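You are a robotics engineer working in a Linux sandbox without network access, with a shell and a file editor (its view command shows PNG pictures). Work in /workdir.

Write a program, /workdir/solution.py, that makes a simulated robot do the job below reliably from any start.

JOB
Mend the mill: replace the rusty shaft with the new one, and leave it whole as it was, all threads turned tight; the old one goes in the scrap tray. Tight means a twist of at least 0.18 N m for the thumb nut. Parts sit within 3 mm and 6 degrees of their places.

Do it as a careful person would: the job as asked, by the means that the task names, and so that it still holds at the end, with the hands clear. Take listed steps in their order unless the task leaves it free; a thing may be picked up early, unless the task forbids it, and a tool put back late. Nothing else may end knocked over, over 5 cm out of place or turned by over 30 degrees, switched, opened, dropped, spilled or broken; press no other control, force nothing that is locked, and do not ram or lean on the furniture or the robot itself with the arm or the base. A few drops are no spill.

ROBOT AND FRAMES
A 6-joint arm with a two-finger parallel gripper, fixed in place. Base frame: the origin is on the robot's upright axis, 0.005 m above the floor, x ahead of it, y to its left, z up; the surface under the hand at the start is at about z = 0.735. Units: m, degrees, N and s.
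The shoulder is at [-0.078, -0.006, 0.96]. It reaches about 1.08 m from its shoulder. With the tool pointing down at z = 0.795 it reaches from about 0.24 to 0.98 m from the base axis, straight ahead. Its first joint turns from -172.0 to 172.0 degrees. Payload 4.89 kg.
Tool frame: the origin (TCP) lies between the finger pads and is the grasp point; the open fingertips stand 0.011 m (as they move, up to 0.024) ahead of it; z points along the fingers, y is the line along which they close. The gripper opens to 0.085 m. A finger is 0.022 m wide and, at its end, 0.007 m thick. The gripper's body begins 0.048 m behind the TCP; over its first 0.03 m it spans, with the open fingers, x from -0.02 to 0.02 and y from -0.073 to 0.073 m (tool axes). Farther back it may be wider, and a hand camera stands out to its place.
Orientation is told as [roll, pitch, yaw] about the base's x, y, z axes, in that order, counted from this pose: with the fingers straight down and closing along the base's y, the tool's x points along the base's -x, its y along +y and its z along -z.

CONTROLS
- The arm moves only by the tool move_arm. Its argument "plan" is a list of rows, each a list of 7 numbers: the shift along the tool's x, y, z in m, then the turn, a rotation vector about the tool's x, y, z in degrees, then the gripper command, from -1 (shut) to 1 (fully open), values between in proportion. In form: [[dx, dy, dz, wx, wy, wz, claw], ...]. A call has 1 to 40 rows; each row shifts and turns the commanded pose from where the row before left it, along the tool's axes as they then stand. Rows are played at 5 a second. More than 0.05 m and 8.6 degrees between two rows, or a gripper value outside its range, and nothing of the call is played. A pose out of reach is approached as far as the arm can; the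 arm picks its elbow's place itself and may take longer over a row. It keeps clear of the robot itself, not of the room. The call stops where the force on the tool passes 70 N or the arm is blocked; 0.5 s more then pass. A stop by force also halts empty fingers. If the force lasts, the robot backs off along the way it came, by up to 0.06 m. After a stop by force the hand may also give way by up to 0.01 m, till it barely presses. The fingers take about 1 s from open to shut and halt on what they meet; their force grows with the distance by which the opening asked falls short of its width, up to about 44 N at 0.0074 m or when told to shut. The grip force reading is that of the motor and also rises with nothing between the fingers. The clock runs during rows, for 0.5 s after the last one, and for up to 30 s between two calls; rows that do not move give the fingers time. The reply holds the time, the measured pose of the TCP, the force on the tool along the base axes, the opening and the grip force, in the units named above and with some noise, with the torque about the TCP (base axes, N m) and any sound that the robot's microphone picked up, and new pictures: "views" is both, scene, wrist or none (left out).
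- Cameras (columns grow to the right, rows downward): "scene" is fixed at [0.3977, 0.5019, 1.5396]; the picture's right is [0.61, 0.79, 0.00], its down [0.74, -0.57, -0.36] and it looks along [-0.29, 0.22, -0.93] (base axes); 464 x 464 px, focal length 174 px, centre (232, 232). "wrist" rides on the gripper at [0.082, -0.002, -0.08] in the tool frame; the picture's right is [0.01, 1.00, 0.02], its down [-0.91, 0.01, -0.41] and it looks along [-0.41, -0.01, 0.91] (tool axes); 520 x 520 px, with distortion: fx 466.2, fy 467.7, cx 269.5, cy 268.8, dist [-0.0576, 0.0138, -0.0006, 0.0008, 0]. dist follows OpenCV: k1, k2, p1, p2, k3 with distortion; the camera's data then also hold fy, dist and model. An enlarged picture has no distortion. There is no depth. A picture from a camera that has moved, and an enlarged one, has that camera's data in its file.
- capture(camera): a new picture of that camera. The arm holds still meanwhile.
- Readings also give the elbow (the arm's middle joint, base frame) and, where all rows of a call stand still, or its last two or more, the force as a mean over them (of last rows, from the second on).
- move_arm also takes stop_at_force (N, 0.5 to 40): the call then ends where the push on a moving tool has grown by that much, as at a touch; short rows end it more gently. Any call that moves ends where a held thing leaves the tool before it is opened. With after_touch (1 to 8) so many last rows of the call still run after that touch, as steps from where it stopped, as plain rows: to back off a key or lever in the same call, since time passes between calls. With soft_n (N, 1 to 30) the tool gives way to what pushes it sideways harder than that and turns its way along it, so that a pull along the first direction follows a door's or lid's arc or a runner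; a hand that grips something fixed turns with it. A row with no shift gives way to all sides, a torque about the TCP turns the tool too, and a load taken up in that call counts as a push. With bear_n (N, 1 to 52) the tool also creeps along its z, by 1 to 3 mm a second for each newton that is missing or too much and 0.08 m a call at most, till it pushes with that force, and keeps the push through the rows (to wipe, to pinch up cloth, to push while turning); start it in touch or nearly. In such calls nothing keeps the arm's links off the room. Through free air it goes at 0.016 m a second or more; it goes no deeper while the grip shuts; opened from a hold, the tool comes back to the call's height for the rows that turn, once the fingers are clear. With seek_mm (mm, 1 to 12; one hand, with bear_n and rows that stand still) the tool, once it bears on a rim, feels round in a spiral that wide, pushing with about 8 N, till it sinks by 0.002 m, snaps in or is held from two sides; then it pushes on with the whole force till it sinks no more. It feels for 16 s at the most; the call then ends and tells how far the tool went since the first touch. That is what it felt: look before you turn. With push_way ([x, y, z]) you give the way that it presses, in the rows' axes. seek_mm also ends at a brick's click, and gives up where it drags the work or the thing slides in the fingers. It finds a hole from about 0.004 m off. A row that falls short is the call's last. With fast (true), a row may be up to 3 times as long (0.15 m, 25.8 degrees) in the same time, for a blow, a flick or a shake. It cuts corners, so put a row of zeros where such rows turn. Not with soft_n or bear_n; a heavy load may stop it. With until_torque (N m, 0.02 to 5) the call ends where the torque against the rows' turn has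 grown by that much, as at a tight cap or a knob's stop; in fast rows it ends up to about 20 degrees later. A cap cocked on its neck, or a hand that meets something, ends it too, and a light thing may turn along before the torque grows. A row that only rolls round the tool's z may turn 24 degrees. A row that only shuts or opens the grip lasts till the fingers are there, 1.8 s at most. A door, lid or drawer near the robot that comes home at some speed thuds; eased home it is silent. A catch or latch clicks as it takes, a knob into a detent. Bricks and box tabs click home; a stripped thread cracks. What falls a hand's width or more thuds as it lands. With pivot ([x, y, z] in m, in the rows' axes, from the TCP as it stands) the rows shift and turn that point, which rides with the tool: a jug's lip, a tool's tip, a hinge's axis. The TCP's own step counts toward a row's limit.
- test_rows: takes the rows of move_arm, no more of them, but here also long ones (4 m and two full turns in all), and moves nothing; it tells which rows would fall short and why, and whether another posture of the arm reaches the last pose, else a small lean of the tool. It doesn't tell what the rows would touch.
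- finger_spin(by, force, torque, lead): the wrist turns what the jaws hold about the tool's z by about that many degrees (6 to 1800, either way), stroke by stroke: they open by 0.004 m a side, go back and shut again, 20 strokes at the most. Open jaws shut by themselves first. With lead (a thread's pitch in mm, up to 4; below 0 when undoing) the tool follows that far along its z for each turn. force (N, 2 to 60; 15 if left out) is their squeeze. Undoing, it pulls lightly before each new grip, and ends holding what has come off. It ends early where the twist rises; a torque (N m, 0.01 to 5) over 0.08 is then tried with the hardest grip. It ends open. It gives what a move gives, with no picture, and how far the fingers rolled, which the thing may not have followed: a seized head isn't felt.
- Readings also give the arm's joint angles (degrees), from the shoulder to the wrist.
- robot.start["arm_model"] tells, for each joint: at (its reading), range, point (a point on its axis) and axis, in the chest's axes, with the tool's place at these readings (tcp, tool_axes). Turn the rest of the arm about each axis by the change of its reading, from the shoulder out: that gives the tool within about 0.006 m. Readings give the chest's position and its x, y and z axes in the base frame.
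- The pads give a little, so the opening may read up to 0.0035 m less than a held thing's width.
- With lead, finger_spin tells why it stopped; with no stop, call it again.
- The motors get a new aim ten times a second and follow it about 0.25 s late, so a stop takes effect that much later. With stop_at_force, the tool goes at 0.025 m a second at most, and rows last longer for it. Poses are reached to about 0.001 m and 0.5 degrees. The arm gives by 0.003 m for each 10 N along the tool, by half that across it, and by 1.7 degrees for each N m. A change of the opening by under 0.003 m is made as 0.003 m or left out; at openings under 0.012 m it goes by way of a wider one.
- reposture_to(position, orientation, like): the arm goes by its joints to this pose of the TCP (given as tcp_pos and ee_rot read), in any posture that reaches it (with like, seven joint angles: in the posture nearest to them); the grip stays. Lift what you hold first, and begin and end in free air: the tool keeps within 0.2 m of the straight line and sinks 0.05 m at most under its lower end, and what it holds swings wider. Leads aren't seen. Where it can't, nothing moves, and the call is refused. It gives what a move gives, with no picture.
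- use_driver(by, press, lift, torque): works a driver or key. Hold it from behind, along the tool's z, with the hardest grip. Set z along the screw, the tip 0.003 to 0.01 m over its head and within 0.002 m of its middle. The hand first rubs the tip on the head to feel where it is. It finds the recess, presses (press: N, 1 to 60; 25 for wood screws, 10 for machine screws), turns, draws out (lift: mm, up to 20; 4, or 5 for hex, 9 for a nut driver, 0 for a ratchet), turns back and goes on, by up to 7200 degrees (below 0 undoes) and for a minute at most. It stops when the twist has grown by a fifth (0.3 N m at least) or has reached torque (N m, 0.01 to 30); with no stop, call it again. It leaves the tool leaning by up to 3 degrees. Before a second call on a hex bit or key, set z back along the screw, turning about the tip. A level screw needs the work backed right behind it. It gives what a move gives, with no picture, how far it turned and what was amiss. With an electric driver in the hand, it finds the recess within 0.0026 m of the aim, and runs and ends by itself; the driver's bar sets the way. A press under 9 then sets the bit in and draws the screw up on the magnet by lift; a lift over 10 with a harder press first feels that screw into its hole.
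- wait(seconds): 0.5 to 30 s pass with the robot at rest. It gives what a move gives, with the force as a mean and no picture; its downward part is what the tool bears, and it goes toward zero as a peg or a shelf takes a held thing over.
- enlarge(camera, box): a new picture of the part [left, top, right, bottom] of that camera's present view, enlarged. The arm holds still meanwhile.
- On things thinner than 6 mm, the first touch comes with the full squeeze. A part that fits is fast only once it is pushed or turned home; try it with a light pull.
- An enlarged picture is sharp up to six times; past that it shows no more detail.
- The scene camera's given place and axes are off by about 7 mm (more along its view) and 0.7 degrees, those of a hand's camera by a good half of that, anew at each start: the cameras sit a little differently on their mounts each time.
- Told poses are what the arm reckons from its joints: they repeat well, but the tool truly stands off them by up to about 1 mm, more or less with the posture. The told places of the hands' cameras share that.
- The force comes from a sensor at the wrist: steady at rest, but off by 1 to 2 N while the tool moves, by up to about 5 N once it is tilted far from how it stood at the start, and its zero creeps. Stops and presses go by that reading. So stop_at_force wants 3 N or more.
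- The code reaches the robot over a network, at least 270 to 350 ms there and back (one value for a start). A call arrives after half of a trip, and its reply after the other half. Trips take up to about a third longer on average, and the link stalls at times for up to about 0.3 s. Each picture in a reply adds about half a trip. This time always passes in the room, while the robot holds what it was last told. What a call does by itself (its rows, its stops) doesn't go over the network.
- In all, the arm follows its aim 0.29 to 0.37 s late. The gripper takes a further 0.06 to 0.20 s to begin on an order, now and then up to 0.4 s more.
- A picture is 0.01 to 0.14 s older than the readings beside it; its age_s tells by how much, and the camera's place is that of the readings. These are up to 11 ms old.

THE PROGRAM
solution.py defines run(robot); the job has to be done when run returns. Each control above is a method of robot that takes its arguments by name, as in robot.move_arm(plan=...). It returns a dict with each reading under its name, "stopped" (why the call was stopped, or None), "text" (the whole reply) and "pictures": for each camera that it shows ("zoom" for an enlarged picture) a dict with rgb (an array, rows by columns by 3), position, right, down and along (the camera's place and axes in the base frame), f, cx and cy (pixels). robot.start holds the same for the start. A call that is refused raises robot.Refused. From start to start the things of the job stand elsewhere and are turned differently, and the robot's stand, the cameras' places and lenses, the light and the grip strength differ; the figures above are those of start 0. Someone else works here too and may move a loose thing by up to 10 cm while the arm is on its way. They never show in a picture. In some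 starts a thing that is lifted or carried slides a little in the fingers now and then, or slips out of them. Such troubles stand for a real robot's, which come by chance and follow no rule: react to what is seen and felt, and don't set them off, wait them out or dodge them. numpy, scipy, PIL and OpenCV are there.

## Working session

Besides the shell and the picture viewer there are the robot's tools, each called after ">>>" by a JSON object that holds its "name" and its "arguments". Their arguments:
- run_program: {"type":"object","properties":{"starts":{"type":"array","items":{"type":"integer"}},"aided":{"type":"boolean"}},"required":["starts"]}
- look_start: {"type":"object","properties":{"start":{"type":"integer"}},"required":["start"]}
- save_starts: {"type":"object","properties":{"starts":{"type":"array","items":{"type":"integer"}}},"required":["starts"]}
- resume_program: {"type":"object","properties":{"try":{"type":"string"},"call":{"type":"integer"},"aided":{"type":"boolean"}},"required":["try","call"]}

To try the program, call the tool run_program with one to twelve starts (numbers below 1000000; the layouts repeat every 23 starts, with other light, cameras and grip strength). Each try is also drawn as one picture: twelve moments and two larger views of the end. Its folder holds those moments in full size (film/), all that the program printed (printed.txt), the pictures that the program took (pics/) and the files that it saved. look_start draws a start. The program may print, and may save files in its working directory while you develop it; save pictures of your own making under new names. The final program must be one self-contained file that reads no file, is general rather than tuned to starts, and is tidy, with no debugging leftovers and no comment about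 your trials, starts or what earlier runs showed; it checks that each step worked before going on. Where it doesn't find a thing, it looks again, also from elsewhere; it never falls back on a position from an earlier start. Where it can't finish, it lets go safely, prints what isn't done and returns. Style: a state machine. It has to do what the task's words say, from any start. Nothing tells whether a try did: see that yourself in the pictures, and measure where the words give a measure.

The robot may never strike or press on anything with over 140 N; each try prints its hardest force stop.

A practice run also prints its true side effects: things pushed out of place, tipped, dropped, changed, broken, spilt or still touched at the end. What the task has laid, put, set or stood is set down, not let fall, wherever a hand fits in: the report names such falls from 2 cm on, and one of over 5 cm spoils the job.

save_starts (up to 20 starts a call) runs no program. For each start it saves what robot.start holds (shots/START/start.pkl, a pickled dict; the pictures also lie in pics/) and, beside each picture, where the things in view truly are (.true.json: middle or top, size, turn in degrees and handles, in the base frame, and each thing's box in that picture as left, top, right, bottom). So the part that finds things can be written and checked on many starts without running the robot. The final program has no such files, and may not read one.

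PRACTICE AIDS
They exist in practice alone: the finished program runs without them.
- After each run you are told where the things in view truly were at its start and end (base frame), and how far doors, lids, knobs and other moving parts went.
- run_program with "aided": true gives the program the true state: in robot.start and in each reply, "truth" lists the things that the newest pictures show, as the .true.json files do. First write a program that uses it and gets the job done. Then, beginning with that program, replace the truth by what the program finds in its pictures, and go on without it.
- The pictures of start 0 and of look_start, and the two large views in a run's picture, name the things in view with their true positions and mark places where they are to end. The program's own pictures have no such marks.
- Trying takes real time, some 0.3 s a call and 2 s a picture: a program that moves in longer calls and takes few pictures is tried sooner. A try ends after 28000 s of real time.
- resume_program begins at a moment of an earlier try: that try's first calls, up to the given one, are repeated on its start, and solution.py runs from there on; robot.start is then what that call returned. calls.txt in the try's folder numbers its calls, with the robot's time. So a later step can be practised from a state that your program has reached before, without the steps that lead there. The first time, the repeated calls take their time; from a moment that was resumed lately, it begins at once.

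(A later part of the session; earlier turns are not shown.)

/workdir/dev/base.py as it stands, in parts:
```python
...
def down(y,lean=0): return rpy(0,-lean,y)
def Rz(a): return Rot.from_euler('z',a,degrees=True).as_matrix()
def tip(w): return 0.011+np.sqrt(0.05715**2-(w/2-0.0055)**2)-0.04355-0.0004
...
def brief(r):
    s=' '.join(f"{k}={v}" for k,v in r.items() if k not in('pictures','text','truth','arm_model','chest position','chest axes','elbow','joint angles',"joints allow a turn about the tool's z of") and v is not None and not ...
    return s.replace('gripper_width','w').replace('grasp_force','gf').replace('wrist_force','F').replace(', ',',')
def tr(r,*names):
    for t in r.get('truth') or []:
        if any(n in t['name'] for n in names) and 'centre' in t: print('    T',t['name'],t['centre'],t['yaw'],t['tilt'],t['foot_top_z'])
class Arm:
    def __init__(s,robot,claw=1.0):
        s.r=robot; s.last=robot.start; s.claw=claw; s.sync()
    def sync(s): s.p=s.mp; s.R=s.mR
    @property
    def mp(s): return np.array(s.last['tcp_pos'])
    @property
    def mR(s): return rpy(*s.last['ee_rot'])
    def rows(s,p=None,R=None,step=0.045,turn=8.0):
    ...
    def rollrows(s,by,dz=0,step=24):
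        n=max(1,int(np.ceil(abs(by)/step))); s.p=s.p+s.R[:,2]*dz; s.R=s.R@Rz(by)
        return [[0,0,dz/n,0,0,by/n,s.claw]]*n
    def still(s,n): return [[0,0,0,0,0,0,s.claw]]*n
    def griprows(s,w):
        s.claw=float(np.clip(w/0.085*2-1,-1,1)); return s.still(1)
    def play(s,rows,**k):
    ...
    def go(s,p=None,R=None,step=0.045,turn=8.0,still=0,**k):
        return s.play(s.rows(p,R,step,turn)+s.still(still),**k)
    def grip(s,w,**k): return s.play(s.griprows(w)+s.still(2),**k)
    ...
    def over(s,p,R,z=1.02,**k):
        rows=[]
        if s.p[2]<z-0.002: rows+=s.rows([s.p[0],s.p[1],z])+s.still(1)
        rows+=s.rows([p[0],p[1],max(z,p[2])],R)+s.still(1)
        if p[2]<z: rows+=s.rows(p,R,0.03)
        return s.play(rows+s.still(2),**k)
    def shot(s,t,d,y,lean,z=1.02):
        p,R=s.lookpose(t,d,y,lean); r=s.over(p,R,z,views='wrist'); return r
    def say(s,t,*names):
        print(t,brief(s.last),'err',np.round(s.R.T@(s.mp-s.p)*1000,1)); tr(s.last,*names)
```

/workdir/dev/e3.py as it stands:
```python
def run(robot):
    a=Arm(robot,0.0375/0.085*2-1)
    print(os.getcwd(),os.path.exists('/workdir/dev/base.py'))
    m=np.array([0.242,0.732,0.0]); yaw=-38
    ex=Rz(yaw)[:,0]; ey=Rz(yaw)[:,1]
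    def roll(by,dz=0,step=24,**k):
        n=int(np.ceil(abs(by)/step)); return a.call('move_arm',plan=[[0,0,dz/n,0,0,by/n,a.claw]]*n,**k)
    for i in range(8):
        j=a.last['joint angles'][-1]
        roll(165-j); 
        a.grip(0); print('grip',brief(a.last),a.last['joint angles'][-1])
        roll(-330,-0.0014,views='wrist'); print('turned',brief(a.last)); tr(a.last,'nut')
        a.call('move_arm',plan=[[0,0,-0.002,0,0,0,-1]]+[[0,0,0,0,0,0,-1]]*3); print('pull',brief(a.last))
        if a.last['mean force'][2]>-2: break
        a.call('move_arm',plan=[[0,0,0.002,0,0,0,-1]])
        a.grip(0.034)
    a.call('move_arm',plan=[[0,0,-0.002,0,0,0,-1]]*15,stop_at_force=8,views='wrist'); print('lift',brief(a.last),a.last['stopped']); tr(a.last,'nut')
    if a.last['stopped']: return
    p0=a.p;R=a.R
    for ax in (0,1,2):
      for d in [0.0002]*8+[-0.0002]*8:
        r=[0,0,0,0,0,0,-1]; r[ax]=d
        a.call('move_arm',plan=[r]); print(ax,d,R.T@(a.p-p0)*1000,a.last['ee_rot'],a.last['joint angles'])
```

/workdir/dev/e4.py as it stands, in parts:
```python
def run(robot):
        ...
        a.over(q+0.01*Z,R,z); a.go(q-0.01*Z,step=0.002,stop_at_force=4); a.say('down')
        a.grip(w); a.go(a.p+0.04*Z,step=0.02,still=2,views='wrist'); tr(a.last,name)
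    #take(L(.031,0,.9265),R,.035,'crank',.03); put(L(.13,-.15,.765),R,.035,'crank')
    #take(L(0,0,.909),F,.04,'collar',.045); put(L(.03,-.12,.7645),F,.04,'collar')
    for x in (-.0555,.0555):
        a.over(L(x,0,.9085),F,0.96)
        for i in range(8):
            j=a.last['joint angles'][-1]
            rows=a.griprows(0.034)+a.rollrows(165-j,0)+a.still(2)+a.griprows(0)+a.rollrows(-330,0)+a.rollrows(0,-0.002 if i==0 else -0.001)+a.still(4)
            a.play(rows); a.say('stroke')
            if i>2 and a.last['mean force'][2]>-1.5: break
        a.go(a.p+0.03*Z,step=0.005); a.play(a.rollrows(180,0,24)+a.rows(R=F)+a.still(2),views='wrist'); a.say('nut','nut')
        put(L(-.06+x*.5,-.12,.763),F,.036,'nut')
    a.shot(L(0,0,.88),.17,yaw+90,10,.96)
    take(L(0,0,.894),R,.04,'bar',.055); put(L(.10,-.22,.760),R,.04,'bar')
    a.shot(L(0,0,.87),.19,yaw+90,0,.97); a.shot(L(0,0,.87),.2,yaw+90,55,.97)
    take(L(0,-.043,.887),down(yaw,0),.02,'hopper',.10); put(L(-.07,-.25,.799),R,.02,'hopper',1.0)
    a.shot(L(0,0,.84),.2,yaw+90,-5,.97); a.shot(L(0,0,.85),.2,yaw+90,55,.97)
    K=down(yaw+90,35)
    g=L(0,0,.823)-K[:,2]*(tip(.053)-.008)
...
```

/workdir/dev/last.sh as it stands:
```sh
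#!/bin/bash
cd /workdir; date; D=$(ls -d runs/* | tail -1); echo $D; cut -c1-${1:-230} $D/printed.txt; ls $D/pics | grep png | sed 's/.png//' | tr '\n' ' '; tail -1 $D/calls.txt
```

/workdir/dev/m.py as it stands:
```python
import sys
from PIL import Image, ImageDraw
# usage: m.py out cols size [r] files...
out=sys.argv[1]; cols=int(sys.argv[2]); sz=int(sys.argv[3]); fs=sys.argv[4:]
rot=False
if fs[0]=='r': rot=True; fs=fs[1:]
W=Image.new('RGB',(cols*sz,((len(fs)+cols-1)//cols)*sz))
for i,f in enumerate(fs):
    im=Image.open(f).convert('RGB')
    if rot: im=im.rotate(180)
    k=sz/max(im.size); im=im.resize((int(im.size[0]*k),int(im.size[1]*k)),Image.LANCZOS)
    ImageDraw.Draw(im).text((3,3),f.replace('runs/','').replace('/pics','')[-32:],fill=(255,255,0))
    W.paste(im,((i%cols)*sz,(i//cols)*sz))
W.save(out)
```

>>> {"name": "resume_program", "arguments": {"try": "006_start0", "call": 19, "aided": true}}

```text
start 0: the program ran to its end; ended at 304 s after 60 calls; force stops 0; side effects: mill nut was turned back after it was tightened; picture: runs/007_start0/film.png
truly, at the start (base frame, m): new shaft middle [0.465, 0.733, 0.794], turned -84.0 degrees; ring burr middle [0.242, 0.732, 0.82], turned -38.0 degrees; brass hopper middle [0.242, 0.732, 0.848], turned -38.0 degrees; bridge bar middle [0.242, 0.732, 0.876], turned -38.0 degrees; mill crank middle [0.273, 0.708, 0.92], turned -38.0 degrees; thumb nut middle [0.198, 0.766, 0.887], turned 176.0 degrees; rusty shaft middle [0.242, 0.732, 0.856], turned -38.0 degrees; scrap tray top [0.47, 0.51, 0.738], turned -23.0 degrees
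truly, at the end (base frame, m): new shaft middle [0.465, 0.733, 0.794], turned -84.0 degrees; ring burr middle [0.242, 0.732, 0.82], turned -37.0 degrees; brass hopper middle [0.242, 0.732, 0.848], turned -38.0 degrees; bridge bar middle [0.242, 0.732, 0.876], turned -38.0 degrees; mill crank middle [0.258, 0.53, 0.757], turned -38.0 degrees; thumb nut middle [0.198, 0.766, 0.891], turned 52.0 degrees; thumb nut middle [0.286, 0.698, 0.892], turned -24.0 degrees; rusty shaft middle [0.242, 0.732, 0.856], turned -37.0 degrees; scrap tray top [0.47, 0.51, 0.738], turned -23.0 degrees; grounds box middle [0.233, 0.721, 0.769], turned -38.0 degrees; wooden block middle [0.41, 0.674, 0.769], turned -33.0 degrees; scrap tray middle [0.47, 0.51, 0.753], turned -23.0 degrees; leaflet middle [0.115, 1.102, 0.864], turned -33.0 degrees
081 gf=44.0 err [0.4 0.3 8.2]
    T bridge bar [0.242, 0.732, 0.88] -39.0 0 [0.875, 0.885]
    T rusty shaft [0.242, 0.732, 0.864] -38.0 0 [0.805, 0.923]
   stopped in row 3: the held thing left the tool; the commanded pose is 
   stopped in row 4: the force on the tool changed by as much as was aske
down time_s=222.5 tcp_pos=[0.1886,0.5044,0.7585] ee_rot=[0.2,-0.1,-38.1] F=[0.5,0.1,0.9] torque=[-0.06,0.07,0.0] w=0.0 gf=35.9 err [2.  7.8 0.1]
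    T bridge bar [0.241, 0.732, 0.876] -38.0 0 [0.871, 0.88]
   stopped in row 8: the force on the tool changed by as much as was aske
took hopper time_s=247.1 tcp_pos=[0.2183,0.7058,0.8966] ee_rot=[0.0,0.0,-37.9] F=[0.6,0.8,0.6] mean force=[0.74,0.78,0.47] torque=[-0.13,0.09,0.0] w=0.0 gf=35.8 err [ 2.5  7.8 -0.1]
    T brass hopper [0.242, 0.733, 0.848] -38.0 0 [0.824, 0.871]
    T rusty shaft [0.242, 0.732, 0.856] -40.0 0 [0.797, 0.915]
lifted time_s=251.4 tcp_pos=[0.2181,0.7056,0.9968] ee_rot=[0.0,0.0,-37.9] F=[0.5,1.2,-0.3] mean force=[0.36,0.86,-0.11] torque=[-0.17,0.08,0.0] w=0.0 gf=35.0 err [ 2.6  7.5 -0.3]
    T brass hopper [0.242, 0.733, 0.848] -38.0 0 [0.824, 0.871]
    T rusty shaft [0.242, 0.732, 0.856] -40.0 0 [0.797, 0.915]
down time_s=258.8 tcp_pos=[0.0356,0.5854,0.7889] ee_rot=[0.0,0.0,-37.9] F=[0.3,1.2,0.9] torque=[-0.16,0.03,0.01] w=0.0 gf=35.3 err [2.4 7.4 0.1]
    T brass hopper [0.242, 0.733, 0.848] -38.0 0 [0.824, 0.871]
   stopped in row 7: the force on the tool changed by as much as was aske
at ring time_s=279.8 tcp_pos=[0.2404,0.7341,0.9107] ee_rot=[0.1,-34.7,52.0] F=[0.0,0.5,2.1] torque=[-0.13,0.07,0.08] w=0.0661 gf=0.6 err [-6.3  2.6  4.4]
took time_s=282.4 tcp_pos=[0.2408,0.7337,0.9106] ee_rot=[0.0,-35.2,52.1] F=[2.8,-0.4,2.0] mean force=[1.59,0.02,1.71] torque=[-0.18,0.11,0.09] w=0.0115 gf=44.2 err [-6.2  2.   4.4]
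    T ring burr [0.242, 0.732, 0.82] -39.0 0 [0.809, 0.832]
    T rusty shaft [0.241, 0.733, 0.856] -40.0 1 [0.797, 0.916]
   stopped in row 7: the held thing left the tool; the commanded pose is 
lifted time_s=284.7 tcp_pos=[0.2404,0.7342,0.967] ee_rot=[0.1,-35.1,51.9] F=[0.0,0.3,1.2] torque=[-0.06,0.06,0.09] w=0.0 gf=33.5 err [0. 0. 0.]
    T ring burr [0.242, 0.732, 0.82] -37.0 0 [0.809, 0.832]
    T rusty shaft [0.242, 0.732, 0.856] -37.0 0 [0.797, 0.915]
   stopped in row 7: the force on the tool changed by as much as was aske
down time_s=291.4 tcp_pos=[0.0549,0.7678,0.7606] ee_rot=[0.1,-34.9,51.9] F=[0.3,0.8,1.7] torque=[-0.14,0.1,0.1] w=0.0 gf=33.5 err [-0.  -0.5  0. ]
```

```bash
/workdir/dev/last.sh | sed 's/ee_rot=[^ ]* F=[^ ]* mean force/mF/'
```

```text
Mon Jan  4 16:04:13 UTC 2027
runs/007_start0
stroke time_s=63.1 tcp_pos=[0.1983,0.7658,0.9094] mF=[1.09,0.39,-1.5] torque=[-0.06,0.1,0.02] w=0.0249 gf=43.4 err [-0.3  0.2  1.1]
stroke time_s=72.7 tcp_pos=[0.1982,0.7661,0.9117] mF=[0.72,0.69,0.72] torque=[-0.12,0.08,0.02] w=0.0249 gf=43.9 err [-0.1 -0.  -0.2]
stroke time_s=82.3 tcp_pos=[0.1983,0.7663,0.9125] mF=[0.65,1.06,0.91] torque=[-0.16,0.06,-0.03] w=0.0241 gf=44.4 err [ 0.1 -0.   0. ]
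stroke time_s=92.0 tcp_pos=[0.1982,0.7663,0.9133] mF=[0.74,0.7,0.2] torque=[-0.13,0.04,0.0] w=0.0241 gf=43.7 err [ 0.1 -0.1  0.2]
   stopped in row 6: the held thing left the tool; the commanded pose is 
nut time_s=97.2 tcp_pos=[0.198,0.7662,0.9434] mF=[0.51,0.75,0.29] torque=[-0.09,0.09,0.01] w=0.0 gf=35.6 err [-0.1  0.1  0.1]
    T thumb nut [0.198, 0.766, 0.891] 55.0 0 [0.884, 0.898]
   stopped in row 10: the force on the tool changed by as much as was ask
down time_s=104.1 tcp_pos=[0.099,0.692,0.7587] ee_rot=[-0.1,0.0,51.8] F=[0.1,1.0,1.2] torque=[-0.1,0.0,0.01] w=0.0 gf=35.2 err [-0.4  0.3  0. ]
    T thumb nut [0.198, 0.766, 0.891] 55.0 0 [0.884, 0.898]
stroke time_s=120.0 tcp_pos=[0.2856,0.6977,0.9089] mF=[0.52,0.53,-2.21] torque=[-0.07,0.05,0.02] w=0.0235 gf=44.0 err [-0.2 -0.   1.6]
stroke time_s=129.7 tcp_pos=[0.2853,0.6975,0.9113] mF=[-1.62,-2.41,1.32] torque=[-0.08,0.11,-0.01] w=0.0241 gf=43.9 err [-0.5 -0.1  0.2]
stroke time_s=139.3 tcp_pos=[0.2855,0.6975,0.9122] mF=[0.33,0.76,0.58] torque=[-0.05,0.05,0.0] w=0.0244 gf=44.1 err [-0.4  0.1  0.3]
stroke time_s=148.7 tcp_pos=[0.2857,0.6975,0.9137] mF=[0.68,0.69,2.38] torque=[-0.06,0.06,-0.03] w=0.0249 gf=43.6 err [-0.3  0.2 -0.2]
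   stopped in row 6: the held thing left the tool; the commanded pose is 
nut time_s=153.7 tcp_pos=[0.2854,0.698,0.9431] mF=[0.35,0.8,0.25] torque=[-0.13,0.04,0.01] w=0.0 gf=32.0 err [-0.   0.1  0.1]
    T thumb nut [0.198, 0.766, 0.891] 55.0 0 [0.884, 0.898]
    T thumb nut [0.286, 0.698, 0.892] -23.0 0 [0.885, 0.898]
   stopped in row 10: the force on the tool changed by as much as was ask
down time_s=160.9 tcp_pos=[0.1425,0.6578,0.7586] ee_rot=[0.0,0.0,51.9] F=[0.6,0.6,0.8] torque=[-0.09,0.09,0.01] w=0.0 gf=32.2 err [-0.3  0.5  0. ]
    T thumb nut [0.198, 0.766, 0.891] 55.0 0 [0.884, 0.898]
took bar time_s=180.1 tcp_pos=[0.2421,0.7316,0.8937] mF=[0.65,0.6,0.56] torque=[-0.08,0.09,0.02] w=0.0232 gf=44.2 err [-0.3 -0.3  0.3]
    T bridge bar [0.242, 0.732, 0.876] -38.0 0 [0.871, 0.88]
    T rusty shaft [0.242, 0.732, 0.856] -38.0 0 [0.797, 0.915]
lifted time_s=183.2 tcp_pos=[0.2419,0.7325,0.9408] mF=[0.1,0.06,-25.69] torque=[-0.11,0.03,-0.01] w=0.0081 gf=44.0 err [0.4 0.3 8.2]
    T bridge bar [0.242, 0.732, 0.88] -39.0 0 [0.875, 0.885]
    T rusty shaft [0.242, 0.732, 0.864] -38.0 0 [0.805, 0.923]
   stopped in row 3: the held thing left the tool; the commanded pose is 
   stopped in row 4: the force on the tool changed by as much as was aske
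down time_s=222.5 tcp_pos=[0.1886,0.5044,0.7585] ee_rot=[0.2,-0.1,-38.1] F=[0.5,0.1,0.9] torque=[-0.06,0.07,0.0] w=0.0 gf=35.9 err [2.  7.8 0.1]
    T bridge bar [0.241, 0.732, 0.876] -38.0 0 [0.871, 0.88]
   stopped in row 8: the force on the tool changed by as much as was aske
took hopper time_s=247.1 tcp_pos=[0.2183,0.7058,0.8966] mF=[0.74,0.78,0.47] torque=[-0.13,0.09,0.0] w=0.0 gf=35.8 err [ 2.5  7.8 -0.1]
    T brass hopper [0.242, 0.733, 0.848] -38.0 0 [0.824, 0.871]
    T rusty shaft [0.242, 0.732, 0.856] -40.0 0 [0.797, 0.915]
lifted time_s=251.4 tcp_pos=[0.2181,0.7056,0.9968] mF=[0.36,0.86,-0.11] torque=[-0.17,0.08,0.0] w=0.0 gf=35.0 err [ 2.6  7.5 -0.3]
    T brass hopper [0.242, 0.733, 0.848] -38.0 0 [0.824, 0.871]
    T rusty shaft [0.242, 0.732, 0.856] -40.0 0 [0.797, 0.915]
down time_s=258.8 tcp_pos=[0.0356,0.5854,0.7889] ee_rot=[0.0,0.0,-37.9] F=[0.3,1.2,0.9] torque=[-0.16,0.03,0.01] w=0.0 gf=35.3 err [2.4 7.4 0.1]
    T brass hopper [0.242, 0.733, 0.848] -38.0 0 [0.824, 0.871]
   stopped in row 7: the force on the tool changed by as much as was aske
at ring time_s=279.8 tcp_pos=[0.2404,0.7341,0.9107] ee_rot=[0.1,-34.7,52.0] F=[0.0,0.5,2.1] torque=[-0.13,0.07,0.08] w=0.0661 gf=0.6 err [-6.3  2.6  4.4]
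took time_s=282.4 tcp_pos=[0.2408,0.7337,0.9106] mF=[1.59,0.02,1.71] torque=[-0.18,0.11,0.09] w=0.0115 gf=44.2 err [-6.2  2.   4.4]
    T ring burr [0.242, 0.732, 0.82] -39.0 0 [0.809, 0.832]
    T rusty shaft [0.241, 0.733, 0.856] -40.0 1 [0.797, 0.916]
   stopped in row 7: the held thing left the tool; the commanded pose is 
lifted time_s=284.7 tcp_pos=[0.2404,0.7342,0.967] ee_rot=[0.1,-35.1,51.9] F=[0.0,0.3,1.2] torque=[-0.06,0.06,0.09] w=0.0 gf=33.5 err [0. 0. 0.]
    T ring burr [0.242, 0.732, 0.82] -37.0 0 [0.809, 0.832]
    T rusty shaft [0.242, 0.732, 0.856] -37.0 0 [0.797, 0.915]
   stopped in row 7: the force on the tool changed by as much as was aske
down time_s=291.4 tcp_pos=[0.0549,0.7678,0.7606] ee_rot=[0.1,-34.9,51.9] F=[0.3,0.8,1.7] torque=[-0.14,0.1,0.1] w=0.0 gf=33.5 err [-0.  -0.5  0. ]
039_wrist 045_wrist 057_wrist 062_wrist 063_wrist 069_wrist 070_wrist 081_wrist 082_wrist 083_wrist 088_wrist 089_wrist 094_wrist 095_wrist 096_wrist 101_scene 101_wrist 102_wrist 106_wrist 107_wrist 109_wrist 79 303.4 s move_arm
```

```bash
cd /workdir && python3 - <<'E'
s=open('dev/e4.py').read()
i=s.index("            rows=a.griprows(0.034)"); j=s.index("        a.go(a.p+0.03*Z")
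s=s[:i]+'''            rows=a.griprows(0.034)+a.rollrows(165-j)+a.still(2)+a.griprows(0)+a.rollrows(-330,-0.00095)
            a.play(rows)
            if i>2:
                z=a.mp[2]; a.play(a.rollrows(0,-.003)+a.still(3)); print('pull',i,a.mp[2]-z,a.last['mean force'])
                if a.last['mean force'][2]>-2: break
                a.play(a.rollrows(0,.003))
'''+s[j:]
open('dev/e4.py','w').write(s)
s=open('dev/base.py').read()
s=s.replace("class Arm:","_log=open('log.txt','w')\ndef print(*a): _log.write(' '.join(str(x) for x in a)+'\\n'); _log.flush()\nclass Arm:")
s=s.replace("print(t,brief(s.last),'err'","r=s.last; print(t,'t',r['time_s'],'z',r['tcp_pos'][2],'F',r.get('mean force',r['wrist_force']),'T',r['torque'],'w',r['gripper_width'],'err'")
open('dev/base.py','w').write(s)
E
sed -i 's#\$D/printed.txt#$D/log.txt#' dev/last.sh
cat dev/base.py dev/e4.py > solution.py
```

```text
(no output)
```

>>> {"name": "resume_program", "arguments": {"try": "006_start0", "call": 19, "aided": true}}

```text
start 0: the program ran to its end; ended at 303 s after 67 calls; force stops 0; side effects: none; picture: runs/008_start0/film.png
truly, at the start (base frame, m): new shaft middle [0.465, 0.733, 0.794], turned -84.0 degrees; ring burr middle [0.242, 0.732, 0.82], turned -38.0 degrees; brass hopper middle [0.242, 0.732, 0.848], turned -38.0 degrees; bridge bar middle [0.242, 0.732, 0.876], turned -38.0 degrees; mill crank middle [0.273, 0.708, 0.92], turned -38.0 degrees; thumb nut middle [0.198, 0.766, 0.887], turned 176.0 degrees; rusty shaft middle [0.242, 0.732, 0.856], turned -38.0 degrees; scrap tray top [0.47, 0.51, 0.738], turned -23.0 degrees
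truly, at the end (base frame, m): new shaft middle [0.465, 0.733, 0.794], turned -84.0 degrees; ring burr middle [0.058, 0.774, 0.746], turned -38.0 degrees; brass hopper middle [0.058, 0.613, 0.758], turned -38.0 degrees; bridge bar middle [0.185, 0.497, 0.739], turned -38.0 degrees; mill crank middle [0.258, 0.53, 0.757], turned -38.0 degrees; rusty shaft middle [0.242, 0.732, 0.856], turned -38.0 degrees; scrap tray top [0.47, 0.51, 0.738], turned -23.0 degrees; grounds box middle [0.233, 0.721, 0.769], turned -38.0 degrees; wooden block middle [0.41, 0.674, 0.769], turned -33.0 degrees; scrap tray middle [0.47, 0.51, 0.753], turned -23.0 degrees; leaflet middle [0.115, 1.102, 0.864], turned -33.0 degrees
```

```bash
/workdir/dev/last.sh
```

```text
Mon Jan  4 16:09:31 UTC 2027
runs/008_start0
pull 3 0.0 [0.32, 1.12, -7.27]
pull 4 0.0 [0.44, 0.9, -7.57]
pull 5 0.0029000000000000137 [0.73, 0.81, -0.25]
nut t 118.0 z 0.9496 F [0.04, 0.79, -0.05] T [-0.13, 0.01, 0.0] w 0.0249 err [ 0.2  0.  -2.4]
    T thumb nut [0.198, 0.766, 0.926] 174.0 0 [0.919, 0.932]
    T thumb nut [0.286, 0.698, 0.888] 113.0 0 [0.881, 0.895]
   stopped in row 8: the force on the tool changed by as much as was aske
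down t 124.6 z 0.7656 F [0.3, 0.4, 0.4] T [-0.04, 0.05, 0.02] w 0.0249 err [-0.3  0.6  0. ]
    T thumb nut [0.098, 0.692, 0.742] 174.0 0 [0.735, 0.748]
    T thumb nut [0.286, 0.698, 0.888] 113.0 0 [0.881, 0.895]
pull 3 0.0 [0.3, 0.09, -7.74]
pull 4 0.0029000000000000137 [0.05, 0.31, -0.36]
nut t 183.5 z 0.948 F [0.16, 0.45, 0.06] T [-0.08, 0.03, 0.01] w 0.0249 err [ 0.   0.3 -1.7]
    T thumb nut [0.098, 0.692, 0.742] 174.0 0 [0.735, 0.748]
    T thumb nut [0.286, 0.699, 0.925] 148.0 0 [0.919, 0.932]
   stopped in row 8: the force on the tool changed by as much as was aske
down t 190.3 z 0.764 F [0.2, 1.0, 0.5] T [-0.13, 0.03, 0.01] w 0.0249 err [-0.4  0.5  0. ]
    T thumb nut [0.098, 0.692, 0.742] 174.0 0 [0.735, 0.748]
    T thumb nut [0.143, 0.659, 0.742] 148.0 0 [0.735, 0.748]
took bar t 208.6 z 0.8947 F [0.25, 0.91, 0.75] T [-0.11, 0.04, 0.01] w 0.0232 err [ 0.1  0.2 -0.7]
    T bridge bar [0.243, 0.732, 0.876] -38.0 0 [0.871, 0.88]
    T rusty shaft [0.242, 0.732, 0.856] -38.0 0 [0.797, 0.915]
lifted t 211.7 z 0.9498 F [0.0, 0.7, -1.8] T [-0.12, -0.04, -0.01] w 0.0232 err [ 0.3  0.3 -0.8]
    T bridge bar [0.242, 0.732, 0.931] -38.0 0 [0.926, 0.935]
    T rusty shaft [0.242, 0.732, 0.856] -38.0 0 [0.797, 0.915]
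   stopped in row 8: the force on the tool changed by as much as was aske
down t 218.8 z 0.7587 F [0.2, 0.7, 0.9] T [-0.14, 0.03, 0.02] w 0.0232 err [ 0.7 -0.2  0. ]
    T bridge bar [0.185, 0.497, 0.739] -38.0 0 [0.735, 0.744]
took hopper t 243.7 z 0.8868 F [0.44, 0.64, 0.68] T [-0.07, 0.07, 0.01] w 0.0036 err [ 0.1 -0.4  0.2]
    T brass hopper [0.241, 0.731, 0.848] -38.0 0 [0.824, 0.871]
    T rusty shaft [0.242, 0.732, 0.856] -38.0 0 [0.797, 0.915]
lifted t 248.0 z 0.987 F [0.53, 0.4, -1.87] T [-0.1, 0.11, -0.02] w 0.0036 err [ 0.2 -0.7  0. ]
    T brass hopper [0.241, 0.731, 0.948] -38.0 0 [0.924, 0.971]
    T rusty shaft [0.242, 0.732, 0.856] -38.0 0 [0.797, 0.915]
   stopped in row 9: the force on the tool changed by as much as was aske
down t 255.0 z 0.7973 F [0.2, 0.3, 0.8] T [-0.07, 0.03, 0.01] w 0.0036 err [1.4 0.7 0. ]
    T brass hopper [0.058, 0.613, 0.758] -38.0 0 [0.735, 0.782]
at ring t 278.4 z 0.8324 F [0.6, 0.9, 1.3] T [-0.14, 0.12, 0.13] w 0.0661 err [0.5 0.2 0.3]
took t 280.4 z 0.8326 F [0.4, 0.79, 1.42] T [0.3, 0.49, 0.54] w 0.0619 err [0.5 0.1 0.1]
    T ring burr [0.241, 0.731, 0.82] -38.0 0 [0.809, 0.832]
    T rusty shaft [0.242, 0.732, 0.856] -38.0 0 [0.797, 0.915]
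lifted t 285.2 z 0.9528 F [0.24, 0.05, -0.65] T [-0.03, 0.07, 0.11] w 0.0524 err [ 0.8 -0.  -0.3]
    T ring burr [0.241, 0.731, 0.933] -38.0 1 [0.921, 0.946]
    T rusty shaft [0.242, 0.732, 0.856] -38.0 0 [0.797, 0.915]
   stopped in row 4: the force on the tool changed by as much as was aske
down t 291.4 z 0.7667 F [0.6, 0.4, 0.8] T [-0.06, 0.13, 0.13] w 0.0524 err [-0.3  0.4  0.2]
    T ring burr [0.058, 0.774, 0.746] -38.0 0 [0.735, 0.758]
049_wrist 055_wrist 071_wrist 076_wrist 077_wrist 082_wrist 083_wrist 088_wrist 089_wrist 091_wrist 096_wrist 097_wrist 102_wrist 103_wrist 104_wrist 109_scene 109_wrist 110_wrist 114_wrist 115_wrist 117_wrist 86 303.1 s move_arm
```

```bash
cd /workdir; P=runs/008_start0/pics; python3 dev/m.py /tmp/m.png 4 480 r $P/{049,077,083,089,091,097,102,103,104,109,110,117}_wrist.png
```

```text
(no output)
```

View /tmp/m.png

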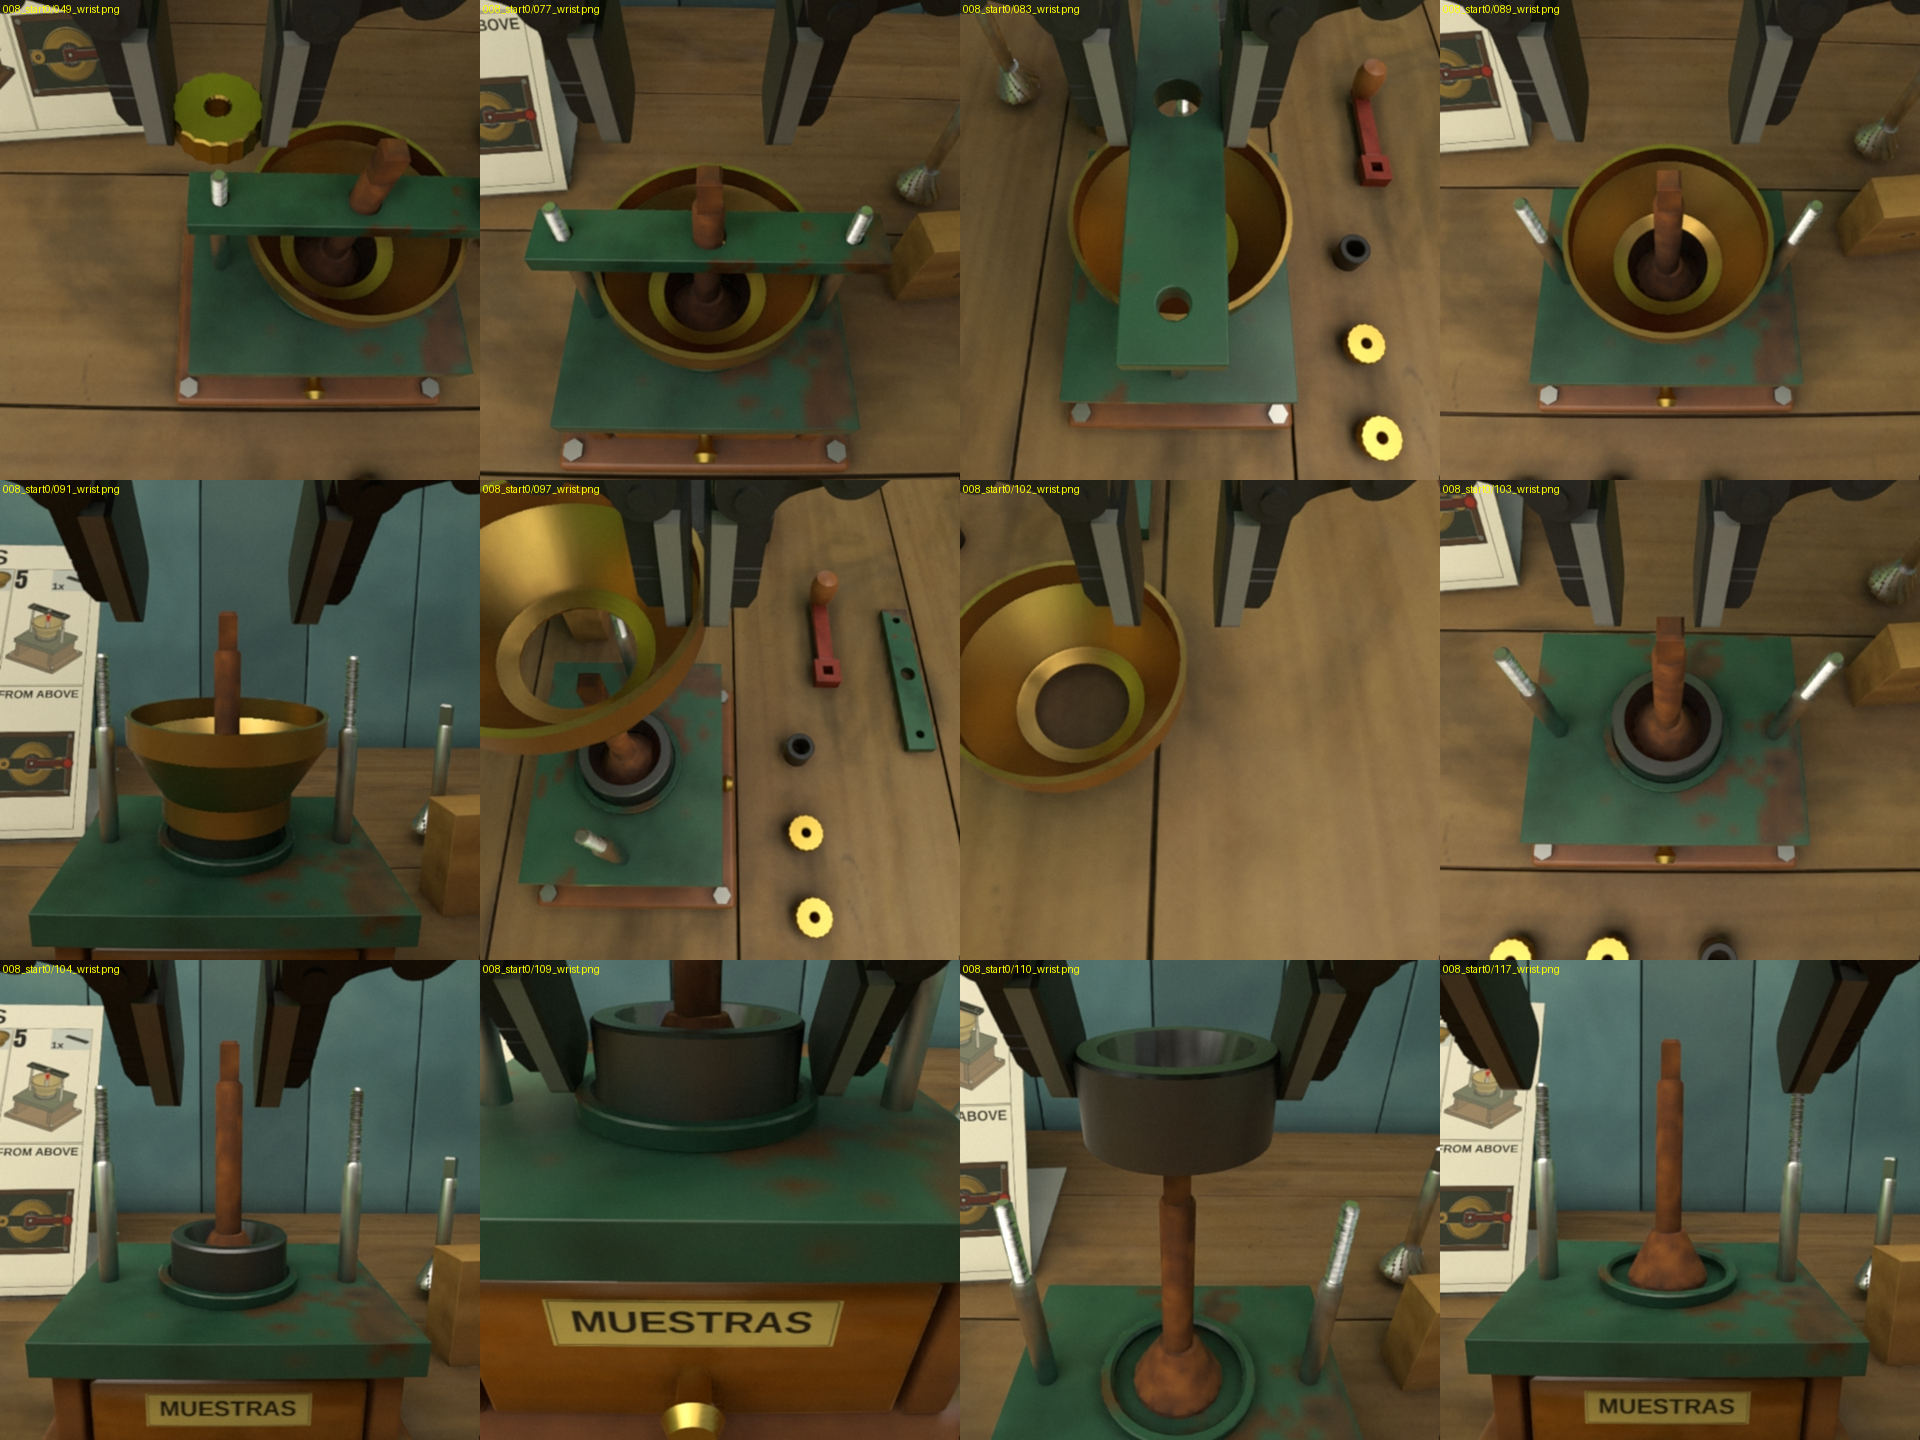

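```bash
cd /workdir && cat > dev/e5.py <<'E'
def run(robot):
    a=Arm(robot,0.55)
    m=np.array([0.242,0.732,0.0]); yaw=-38; T=0.735
    ex=Rz(yaw)[:,0]; ey=Rz(yaw)[:,1]; R=down(yaw); F=down(yaw+90)
    def L(x,y,z): return m+x*ex+y*ey+z*Z
    def zoom(h=110): robot.enlarge(camera='wrist',box=[270-h,269-h,270+h,269+h])
    def probe(name,d=0.003):
        p=a.p.copy(); out=[]
        a.go(p+.002*Z)
        for v in (ex,-ex,ey,-ey):
            a.go(p+.002*Z+d*v,step=.002,still=3); out.append((round((a.mp-p)@v*1000,1),round(np.array(a.last['mean force'])@v,1)))
        a.go(p+.002*Z,step=.002); a.go(p); print('probe',name,[(float(x),float(y)) for x,y in out])
    def take(g,R,w,name,lift,z=0.97):
        a.over(g+0.04*Z,R,z); a.grip(w); a.go(g,step=0.005,stop_at_force=6); a.grip(0)
        a.go(a.p+lift*Z,step=0.01,still=3,views='wrist'); a.say('lifted '+name,name)
    def put(q,R,w,name,z=0.97,run=.02,pr=True):
        a.over(q+run*Z,R,z,views='wrist'); a.go(q-0.004*Z,step=0.002,stop_at_force=6); a.say('down (want %.4f)'%q[2])
        if pr: probe(name)
        a.grip(w); a.go(a.p+0.03*Z,step=0.02,still=2,views='wrist'); tr(a.last,name)
    K=down(yaw+90,40)
    g=L(0,0,.868)-K[:,2]*.016
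    a.over(g+.02*Z-.06*ey,K,.97); a.grip(.03); a.go(g,step=.01); a.grip(0); a.go(g+.05*Z,step=.01,still=3,views='wrist'); a.say('rusty','rusty')
    a.go(g+.15*Z)
    K2=down(-23,-43); q=np.array([.47,.51,.738+.013])+.012*Rz(-23)[:,0]-K2[:,2]*.016
    a.over(q+.02*Z,K2,1.0,views='wrist'); a.say('rusty','rusty'); a.go(q-.01*Z,step=.002,stop_at_force=4); a.say('down %.4f'%q[2]); a.grip(.03); a.go(a.p+.06*Z,step=.02,views='wrist'); a.say('left','rusty')
    a.shot(L(0,0,.81),.22,yaw+90,-5,.99); zoom(90)
    n=np.array([.465,.733,0])
    a.shot(n+.79*Z,.25,yaw+90+55,45,1.0); zoom(130)
    a.shot(n+.85*Z,.15,yaw+90,0,1.0); zoom(60)
    take(n+(.853-.030+.024)*Z,down(-84+90),.03,'new shaft',.03,.95)
    put(L(0,0,.915-.006),F,.03,'new shaft',1.03,.03)
    K=down(yaw+90,35); g=L(0,0,.830)-K[:,2]*(tip(.053)-.008)
    take(g-.17*ex-.08*ey-.074*Z,K,.066,'ring',.03,.99); put(g,K,.066,'ring',.99,.02)
    take(L(-.07,-.25,.7973),R,.02,'hopper',.03,.99); put(L(0,-.0415,.8868),R,.02,'hopper',1.0,.02)
    take(L(.10,-.22,.7595),R,.04,'bar',.03); put(L(0,0,.8955),R,.04,'bar',.97,.05)
    take(L(-.06-.0555*.5,-.12,.7635),F,.036,'nut',.03)
    a.over(L(-.0555,0,.93),F,.97,views='wrist'); a.go(L(-.0555,0,.905),step=.001,stop_at_force=5,views='wrist'); a.say('nut down','nut')
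E
cat dev/base.py dev/e5.py > solution.py
```

```text
(no output)
```

>>> {"name": "resume_program", "arguments": {"try": "008_start0", "call": 86, "aided": true}}

```text
start 0: the program ran to its end; ended at 524 s after 87 calls; force stops 0; side effects: mill nut is still touched; picture: runs/009_start0/film.png
truly, at the start (base frame, m): new shaft middle [0.465, 0.733, 0.794], turned -84.0 degrees; ring burr middle [0.242, 0.732, 0.82], turned -38.0 degrees; brass hopper middle [0.242, 0.732, 0.848], turned -38.0 degrees; bridge bar middle [0.242, 0.732, 0.876], turned -38.0 degrees; mill crank middle [0.273, 0.708, 0.92], turned -38.0 degrees; thumb nut middle [0.198, 0.766, 0.887], turned 176.0 degrees; rusty shaft middle [0.242, 0.732, 0.856], turned -38.0 degrees; scrap tray top [0.47, 0.51, 0.738], turned -23.0 degrees
truly, at the end (base frame, m): new shaft middle [0.242, 0.732, 0.856], turned -38.0 degrees; ring burr middle [0.242, 0.731, 0.82], turned -36.0 degrees; brass hopper middle [0.242, 0.732, 0.848], turned -39.0 degrees; bridge bar middle [0.243, 0.732, 0.876], turned -38.0 degrees; mill crank middle [0.258, 0.53, 0.757], turned -38.0 degrees; thumb nut middle [0.198, 0.766, 0.892], turned 174.0 degrees; rusty shaft middle [0.473, 0.508, 0.751], turned -113.0 degrees; scrap tray top [0.47, 0.51, 0.738], turned -23.0 degrees; grounds box middle [0.233, 0.721, 0.769], turned -38.0 degrees; wooden block middle [0.41, 0.674, 0.769], turned -33.0 degrees; leaflet middle [0.115, 1.102, 0.864], turned -33.0 degrees; scrap tray middle [0.47, 0.51, 0.753], turned -23.0 degrees
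```

```bash
/workdir/dev/last.sh
```

```text
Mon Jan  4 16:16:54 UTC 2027
runs/009_start0
rusty t 315.6 z 0.9307 F [-0.04, 0.47, 0.31] T [-0.13, 0.07, 0.08] w 0.0115 err [-0.2 -0.5 -0.4]
    T rusty shaft [0.242, 0.732, 0.906] -38.0 0 [0.847, 0.965]
rusty t 323.2 z 0.7815 F [0.59, 1.8, -0.86] T [-0.27, 0.0, 0.23] w 0.0115 err [-0.8 -0.8  0.9]
    T rusty shaft [0.469, 0.51, 0.768] -113.0 83 [0.743, 0.794]
   stopped in row 6: the force on the tool changed by as much as was aske
down 0.7627 t 325.3 z 0.7758 F [0.3, 1.7, 0.7] T [-0.23, 0.02, 0.21] w 0.0115 err [ 0.1 -0.7  0.1]
left t 328.8 z 0.8355 F [0.3, 1.9, 0.0] T [-0.23, 0.12, 0.22] w 0.0305 err [ 0.  -0.8  0.4]
    T rusty shaft [0.473, 0.508, 0.751] -113.0 98 [0.724, 0.778]
lifted new shaft t 358.3 z 0.8773 F [0.26, 0.71, -0.98] T [-0.1, 0.0, 0.0] w 0.0115 err [-0.3 -1.4 -0.3]
    T new shaft [0.465, 0.732, 0.823] -84.0 0 [0.764, 0.882]
   stopped in row 17: the force on the tool changed by as much as was ask
down (want 0.9090) t 367.5 z 0.9104 F [0.6, 1.0, 0.8] T [-0.07, 0.08, 0.02] w 0.0115 err [-0.1 -0.2  0. ]
probe new shaft [(2.6, -2.7), (1.8, -2.6), (2.3, -0.4), (3.3, -2.0)]
    T new shaft [0.242, 0.732, 0.856] -38.0 0 [0.797, 0.915]
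lifted ring t 397.5 z 0.7954 F [0.36, 0.33, -0.81] T [-0.08, 0.08, 0.1] w 0.0524 err [ 0.6 -0.   0.3]
    T ring burr [0.058, 0.773, 0.776] -38.0 0 [0.764, 0.787]
   stopped in row 12: the force on the tool changed by as much as was ask
down (want 0.8400) t 406.0 z 0.8402 F [0.1, 0.8, 2.0] T [-0.12, 0.06, 0.09] w 0.0524 err [-0.3 -0.3  0.2]
probe ring [(1.7, -4.5), (1.5, -2.7), (2.2, -2.1), (1.3, -6.6)]
    T ring burr [0.242, 0.732, 0.82] -38.0 0 [0.809, 0.832]
lifted hopper t 437.1 z 0.8266 F [0.3, 0.39, -2.05] T [-0.11, 0.11, 0.0] w 0.0039 err [ 0.5 -0.1  0.7]
    T brass hopper [0.058, 0.612, 0.787] -39.0 0 [0.764, 0.811]
   stopped in row 12: the force on the tool changed by as much as was ask
down (want 0.8868) t 445.3 z 0.8866 F [1.2, 0.9, 1.4] T [-0.15, 0.12, 0.02] w 0.0039 err [-0.3 -0.4  0. ]
probe hopper [(2.9, -1.2), (2.8, -1.2), (2.4, -1.8), (2.2, -3.0)]
    T brass hopper [0.242, 0.732, 0.848] -39.0 0 [0.824, 0.871]
lifted bar t 474.3 z 0.7886 F [0.44, 0.4, -1.94] T [-0.03, 0.08, 0.0] w 0.0232 err [ 0.3 -0.1  0.9]
    T bridge bar [0.186, 0.497, 0.769] -38.0 0 [0.764, 0.773]
   stopped in row 27: the force on the tool changed by as much as was ask
down (want 0.8955) t 485.4 z 0.8951 F [0.8, 0.2, 0.6] T [-0.03, 0.11, 0.01] w 0.0232 err [0.1 0.4 0. ]
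probe bar [(0.6, -7.1), (1.4, -3.2), (0.8, -5.1), (1.2, -5.9)]
    T bridge bar [0.243, 0.732, 0.876] -38.0 0 [0.871, 0.88]
lifted nut t 515.3 z 0.7934 F [0.55, 0.47, -0.6] T [-0.05, 0.06, -0.01] w 0.0249 err [-0.7  0.4  0.1]
    T thumb nut [0.099, 0.692, 0.772] 174.0 0 [0.765, 0.778]
    T thumb nut [0.143, 0.659, 0.742] 148.0 0 [0.735, 0.748]
   stopped in row 18: the force on the tool changed by as much as was ask
nut down t 523.6 z 0.9142 F [0.2, 0.9, 0.2] T [-0.05, 0.02, 0.01] w 0.0249 err [-0.9 -0.1  0. ]
    T thumb nut [0.198, 0.766, 0.892] 174.0 0 [0.885, 0.899]
    T thumb nut [0.143, 0.659, 0.742] 148.0 0 [0.735, 0.748]
118_wrist 124_wrist 126_wrist 130_wrist 131_wrist 132_zoom 133_wrist 134_zoom 136_wrist 137_zoom 142_wrist 144_wrist 155_wrist 160_wrist 162_wrist 173_wrist 178_wrist 179_wrist 190_wrist 196_wrist 197_wrist 208_wrist 213_wrist 214_wrist 215_wrist 173 523.6 s move_arm
```

```bash
cd /workdir && python3 - <<'E'
s=open('dev/e5.py').read()
s=s[:s.index("    K=down(yaw+90,40)")].replace("Arm(robot,0.55)","Arm(robot,-1)")
s+='''    def rewind():
        j=a.last['joint angles'][-1]
        return a.griprows(0.034)+a.rollrows(-165-j)+a.still(2)+a.griprows(0)
    def tq(): return a.last['torque'][2]
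    a.R=F; a.p[:2]=L(-.0555,0,0)[:2]
    a.play(a.rollrows(140,.001)+a.still(3),views='wrist'); a.say('first','nut'); tot=140
    a.play(a.rollrows(0,-.003)+a.still(3)); a.say('pull'); a.play(a.rollrows(0,.003))
    for i in range(4):
        a.play(rewind()+a.rollrows(330,.00092)+a.still(3)); tot+=330; a.say('stroke %d'%tot)
    tr(robot.capture(camera='wrist'),'nut')
    done=False
    for k in range(4):
        a.play(rewind()); out=[]
        for i in range(22):
            a.play(a.rollrows(15,.00092/22)); tot+=15; out.append(tq())
            if abs(tq())>.1: done=True; break
        print(tot,out)
        if done: break
    for i in range(15):
        a.play(a.rollrows(2)+a.still(2)); print(2*i+2,tq(),a.last['joint angles'][-1],a.last.get('sound'))
        if abs(tq())>.32: break
    for i in range(3): a.play(a.still(3)); print(tq())
    a.grip(.034,views='wrist'); a.say('done','nut')
    a.go(a.p+.04*Z); a.play(a.rollrows(18-a.last['joint angles'][-1])); a.sync()
    take(L(-.06+.0555*.5,-.12,.7635),F,.036,'nut',.03)
    a.over(L(.0555,0,.93),F,.97); a.go(L(.0555,0,.905),step=.002,stop_at_force=5,views='wrist'); a.say('nut down','nut')
    a.play(a.rollrows(140,.001)); tot=140
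    for i in range(8):
        a.play(rewind()); j=a.last['joint angles'][-1]
        a.last=robot.move_arm(plan=a.rollrows(330,.00092),until_torque=.1); tot+=a.last['joint angles'][-1]-j; a.say('stroke %d'%tot)
        if a.last['stopped']: print(a.last['text']); break
    a.sync()
    a.play(a.still(3)); print(tq())
    a.last=robot.move_arm(plan=a.rollrows(40,0,1),until_torque=.25); a.say('tight'); print(a.last['stopped'],a.last['joint angles']); a.sync()
    a.grip(.034,views='wrist'); a.say('done','nut')
    a.go(a.p+.04*Z); a.play(a.rollrows(18-a.last['joint angles'][-1])); a.sync()
    take(L(.03,-.12,.7645),F,.04,'collar',.03); put(L(0,0,.9095),F,.04,'collar',.97,.04)
    take(L(.13,-.15,.765),R,.035,'crank',.03); put(L(.031,0,.928),R,.035,'crank',.97,.025)
    a.go(a.p+.1*Z)
'''
open('dev/e6.py','w').write(s)
E
cat dev/base.py dev/e6.py > solution.py; P=runs/009_start0/pics; python3 dev/m.py /tmp/m.png 4 480 r $P/{118_wrist,130_wrist,132_zoom,134_zoom,137_zoom,142_wrist,144_wrist,155_wrist}.png
```

```text
(no output)
```

>>> {"name": "resume_program", "arguments": {"try": "009_start0", "call": 173, "aided": true}}

```text
start 0: the program ran to its end; ended at 821 s after 145 calls; force stops 0; side effects: none; picture: runs/010_start0/film.png
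truly, at the start (base frame, m): new shaft middle [0.465, 0.733, 0.794], turned -84.0 degrees; ring burr middle [0.242, 0.732, 0.82], turned -38.0 degrees; brass hopper middle [0.242, 0.732, 0.848], turned -38.0 degrees; bridge bar middle [0.242, 0.732, 0.876], turned -38.0 degrees; mill crank middle [0.273, 0.708, 0.92], turned -38.0 degrees; thumb nut middle [0.198, 0.766, 0.887], turned 176.0 degrees; rusty shaft middle [0.242, 0.732, 0.856], turned -38.0 degrees; scrap tray top [0.47, 0.51, 0.738], turned -23.0 degrees
truly, at the end (base frame, m): new shaft middle [0.242, 0.732, 0.856], turned -35.0 degrees; ring burr middle [0.242, 0.731, 0.82], turned -36.0 degrees; brass hopper middle [0.242, 0.732, 0.849], turned -38.0 degrees; bridge bar middle [0.241, 0.733, 0.877], turned -38.0 degrees; spacer collar middle [0.242, 0.732, 0.891], turned -40.0 degrees; mill crank middle [0.274, 0.707, 0.927], turned -37.0 degrees; thumb nut middle [0.198, 0.766, 0.886], turned -97.0 degrees; thumb nut middle [0.286, 0.698, 0.892], turned -138.0 degrees; rusty shaft middle [0.473, 0.508, 0.751], turned -113.0 degrees; scrap tray top [0.47, 0.51, 0.738], turned -23.0 degrees; grounds box middle [0.233, 0.721, 0.769], turned -38.0 degrees; wooden block middle [0.41, 0.674, 0.769], turned -33.0 degrees; scrap tray middle [0.47, 0.51, 0.753], turned -23.0 degrees
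```

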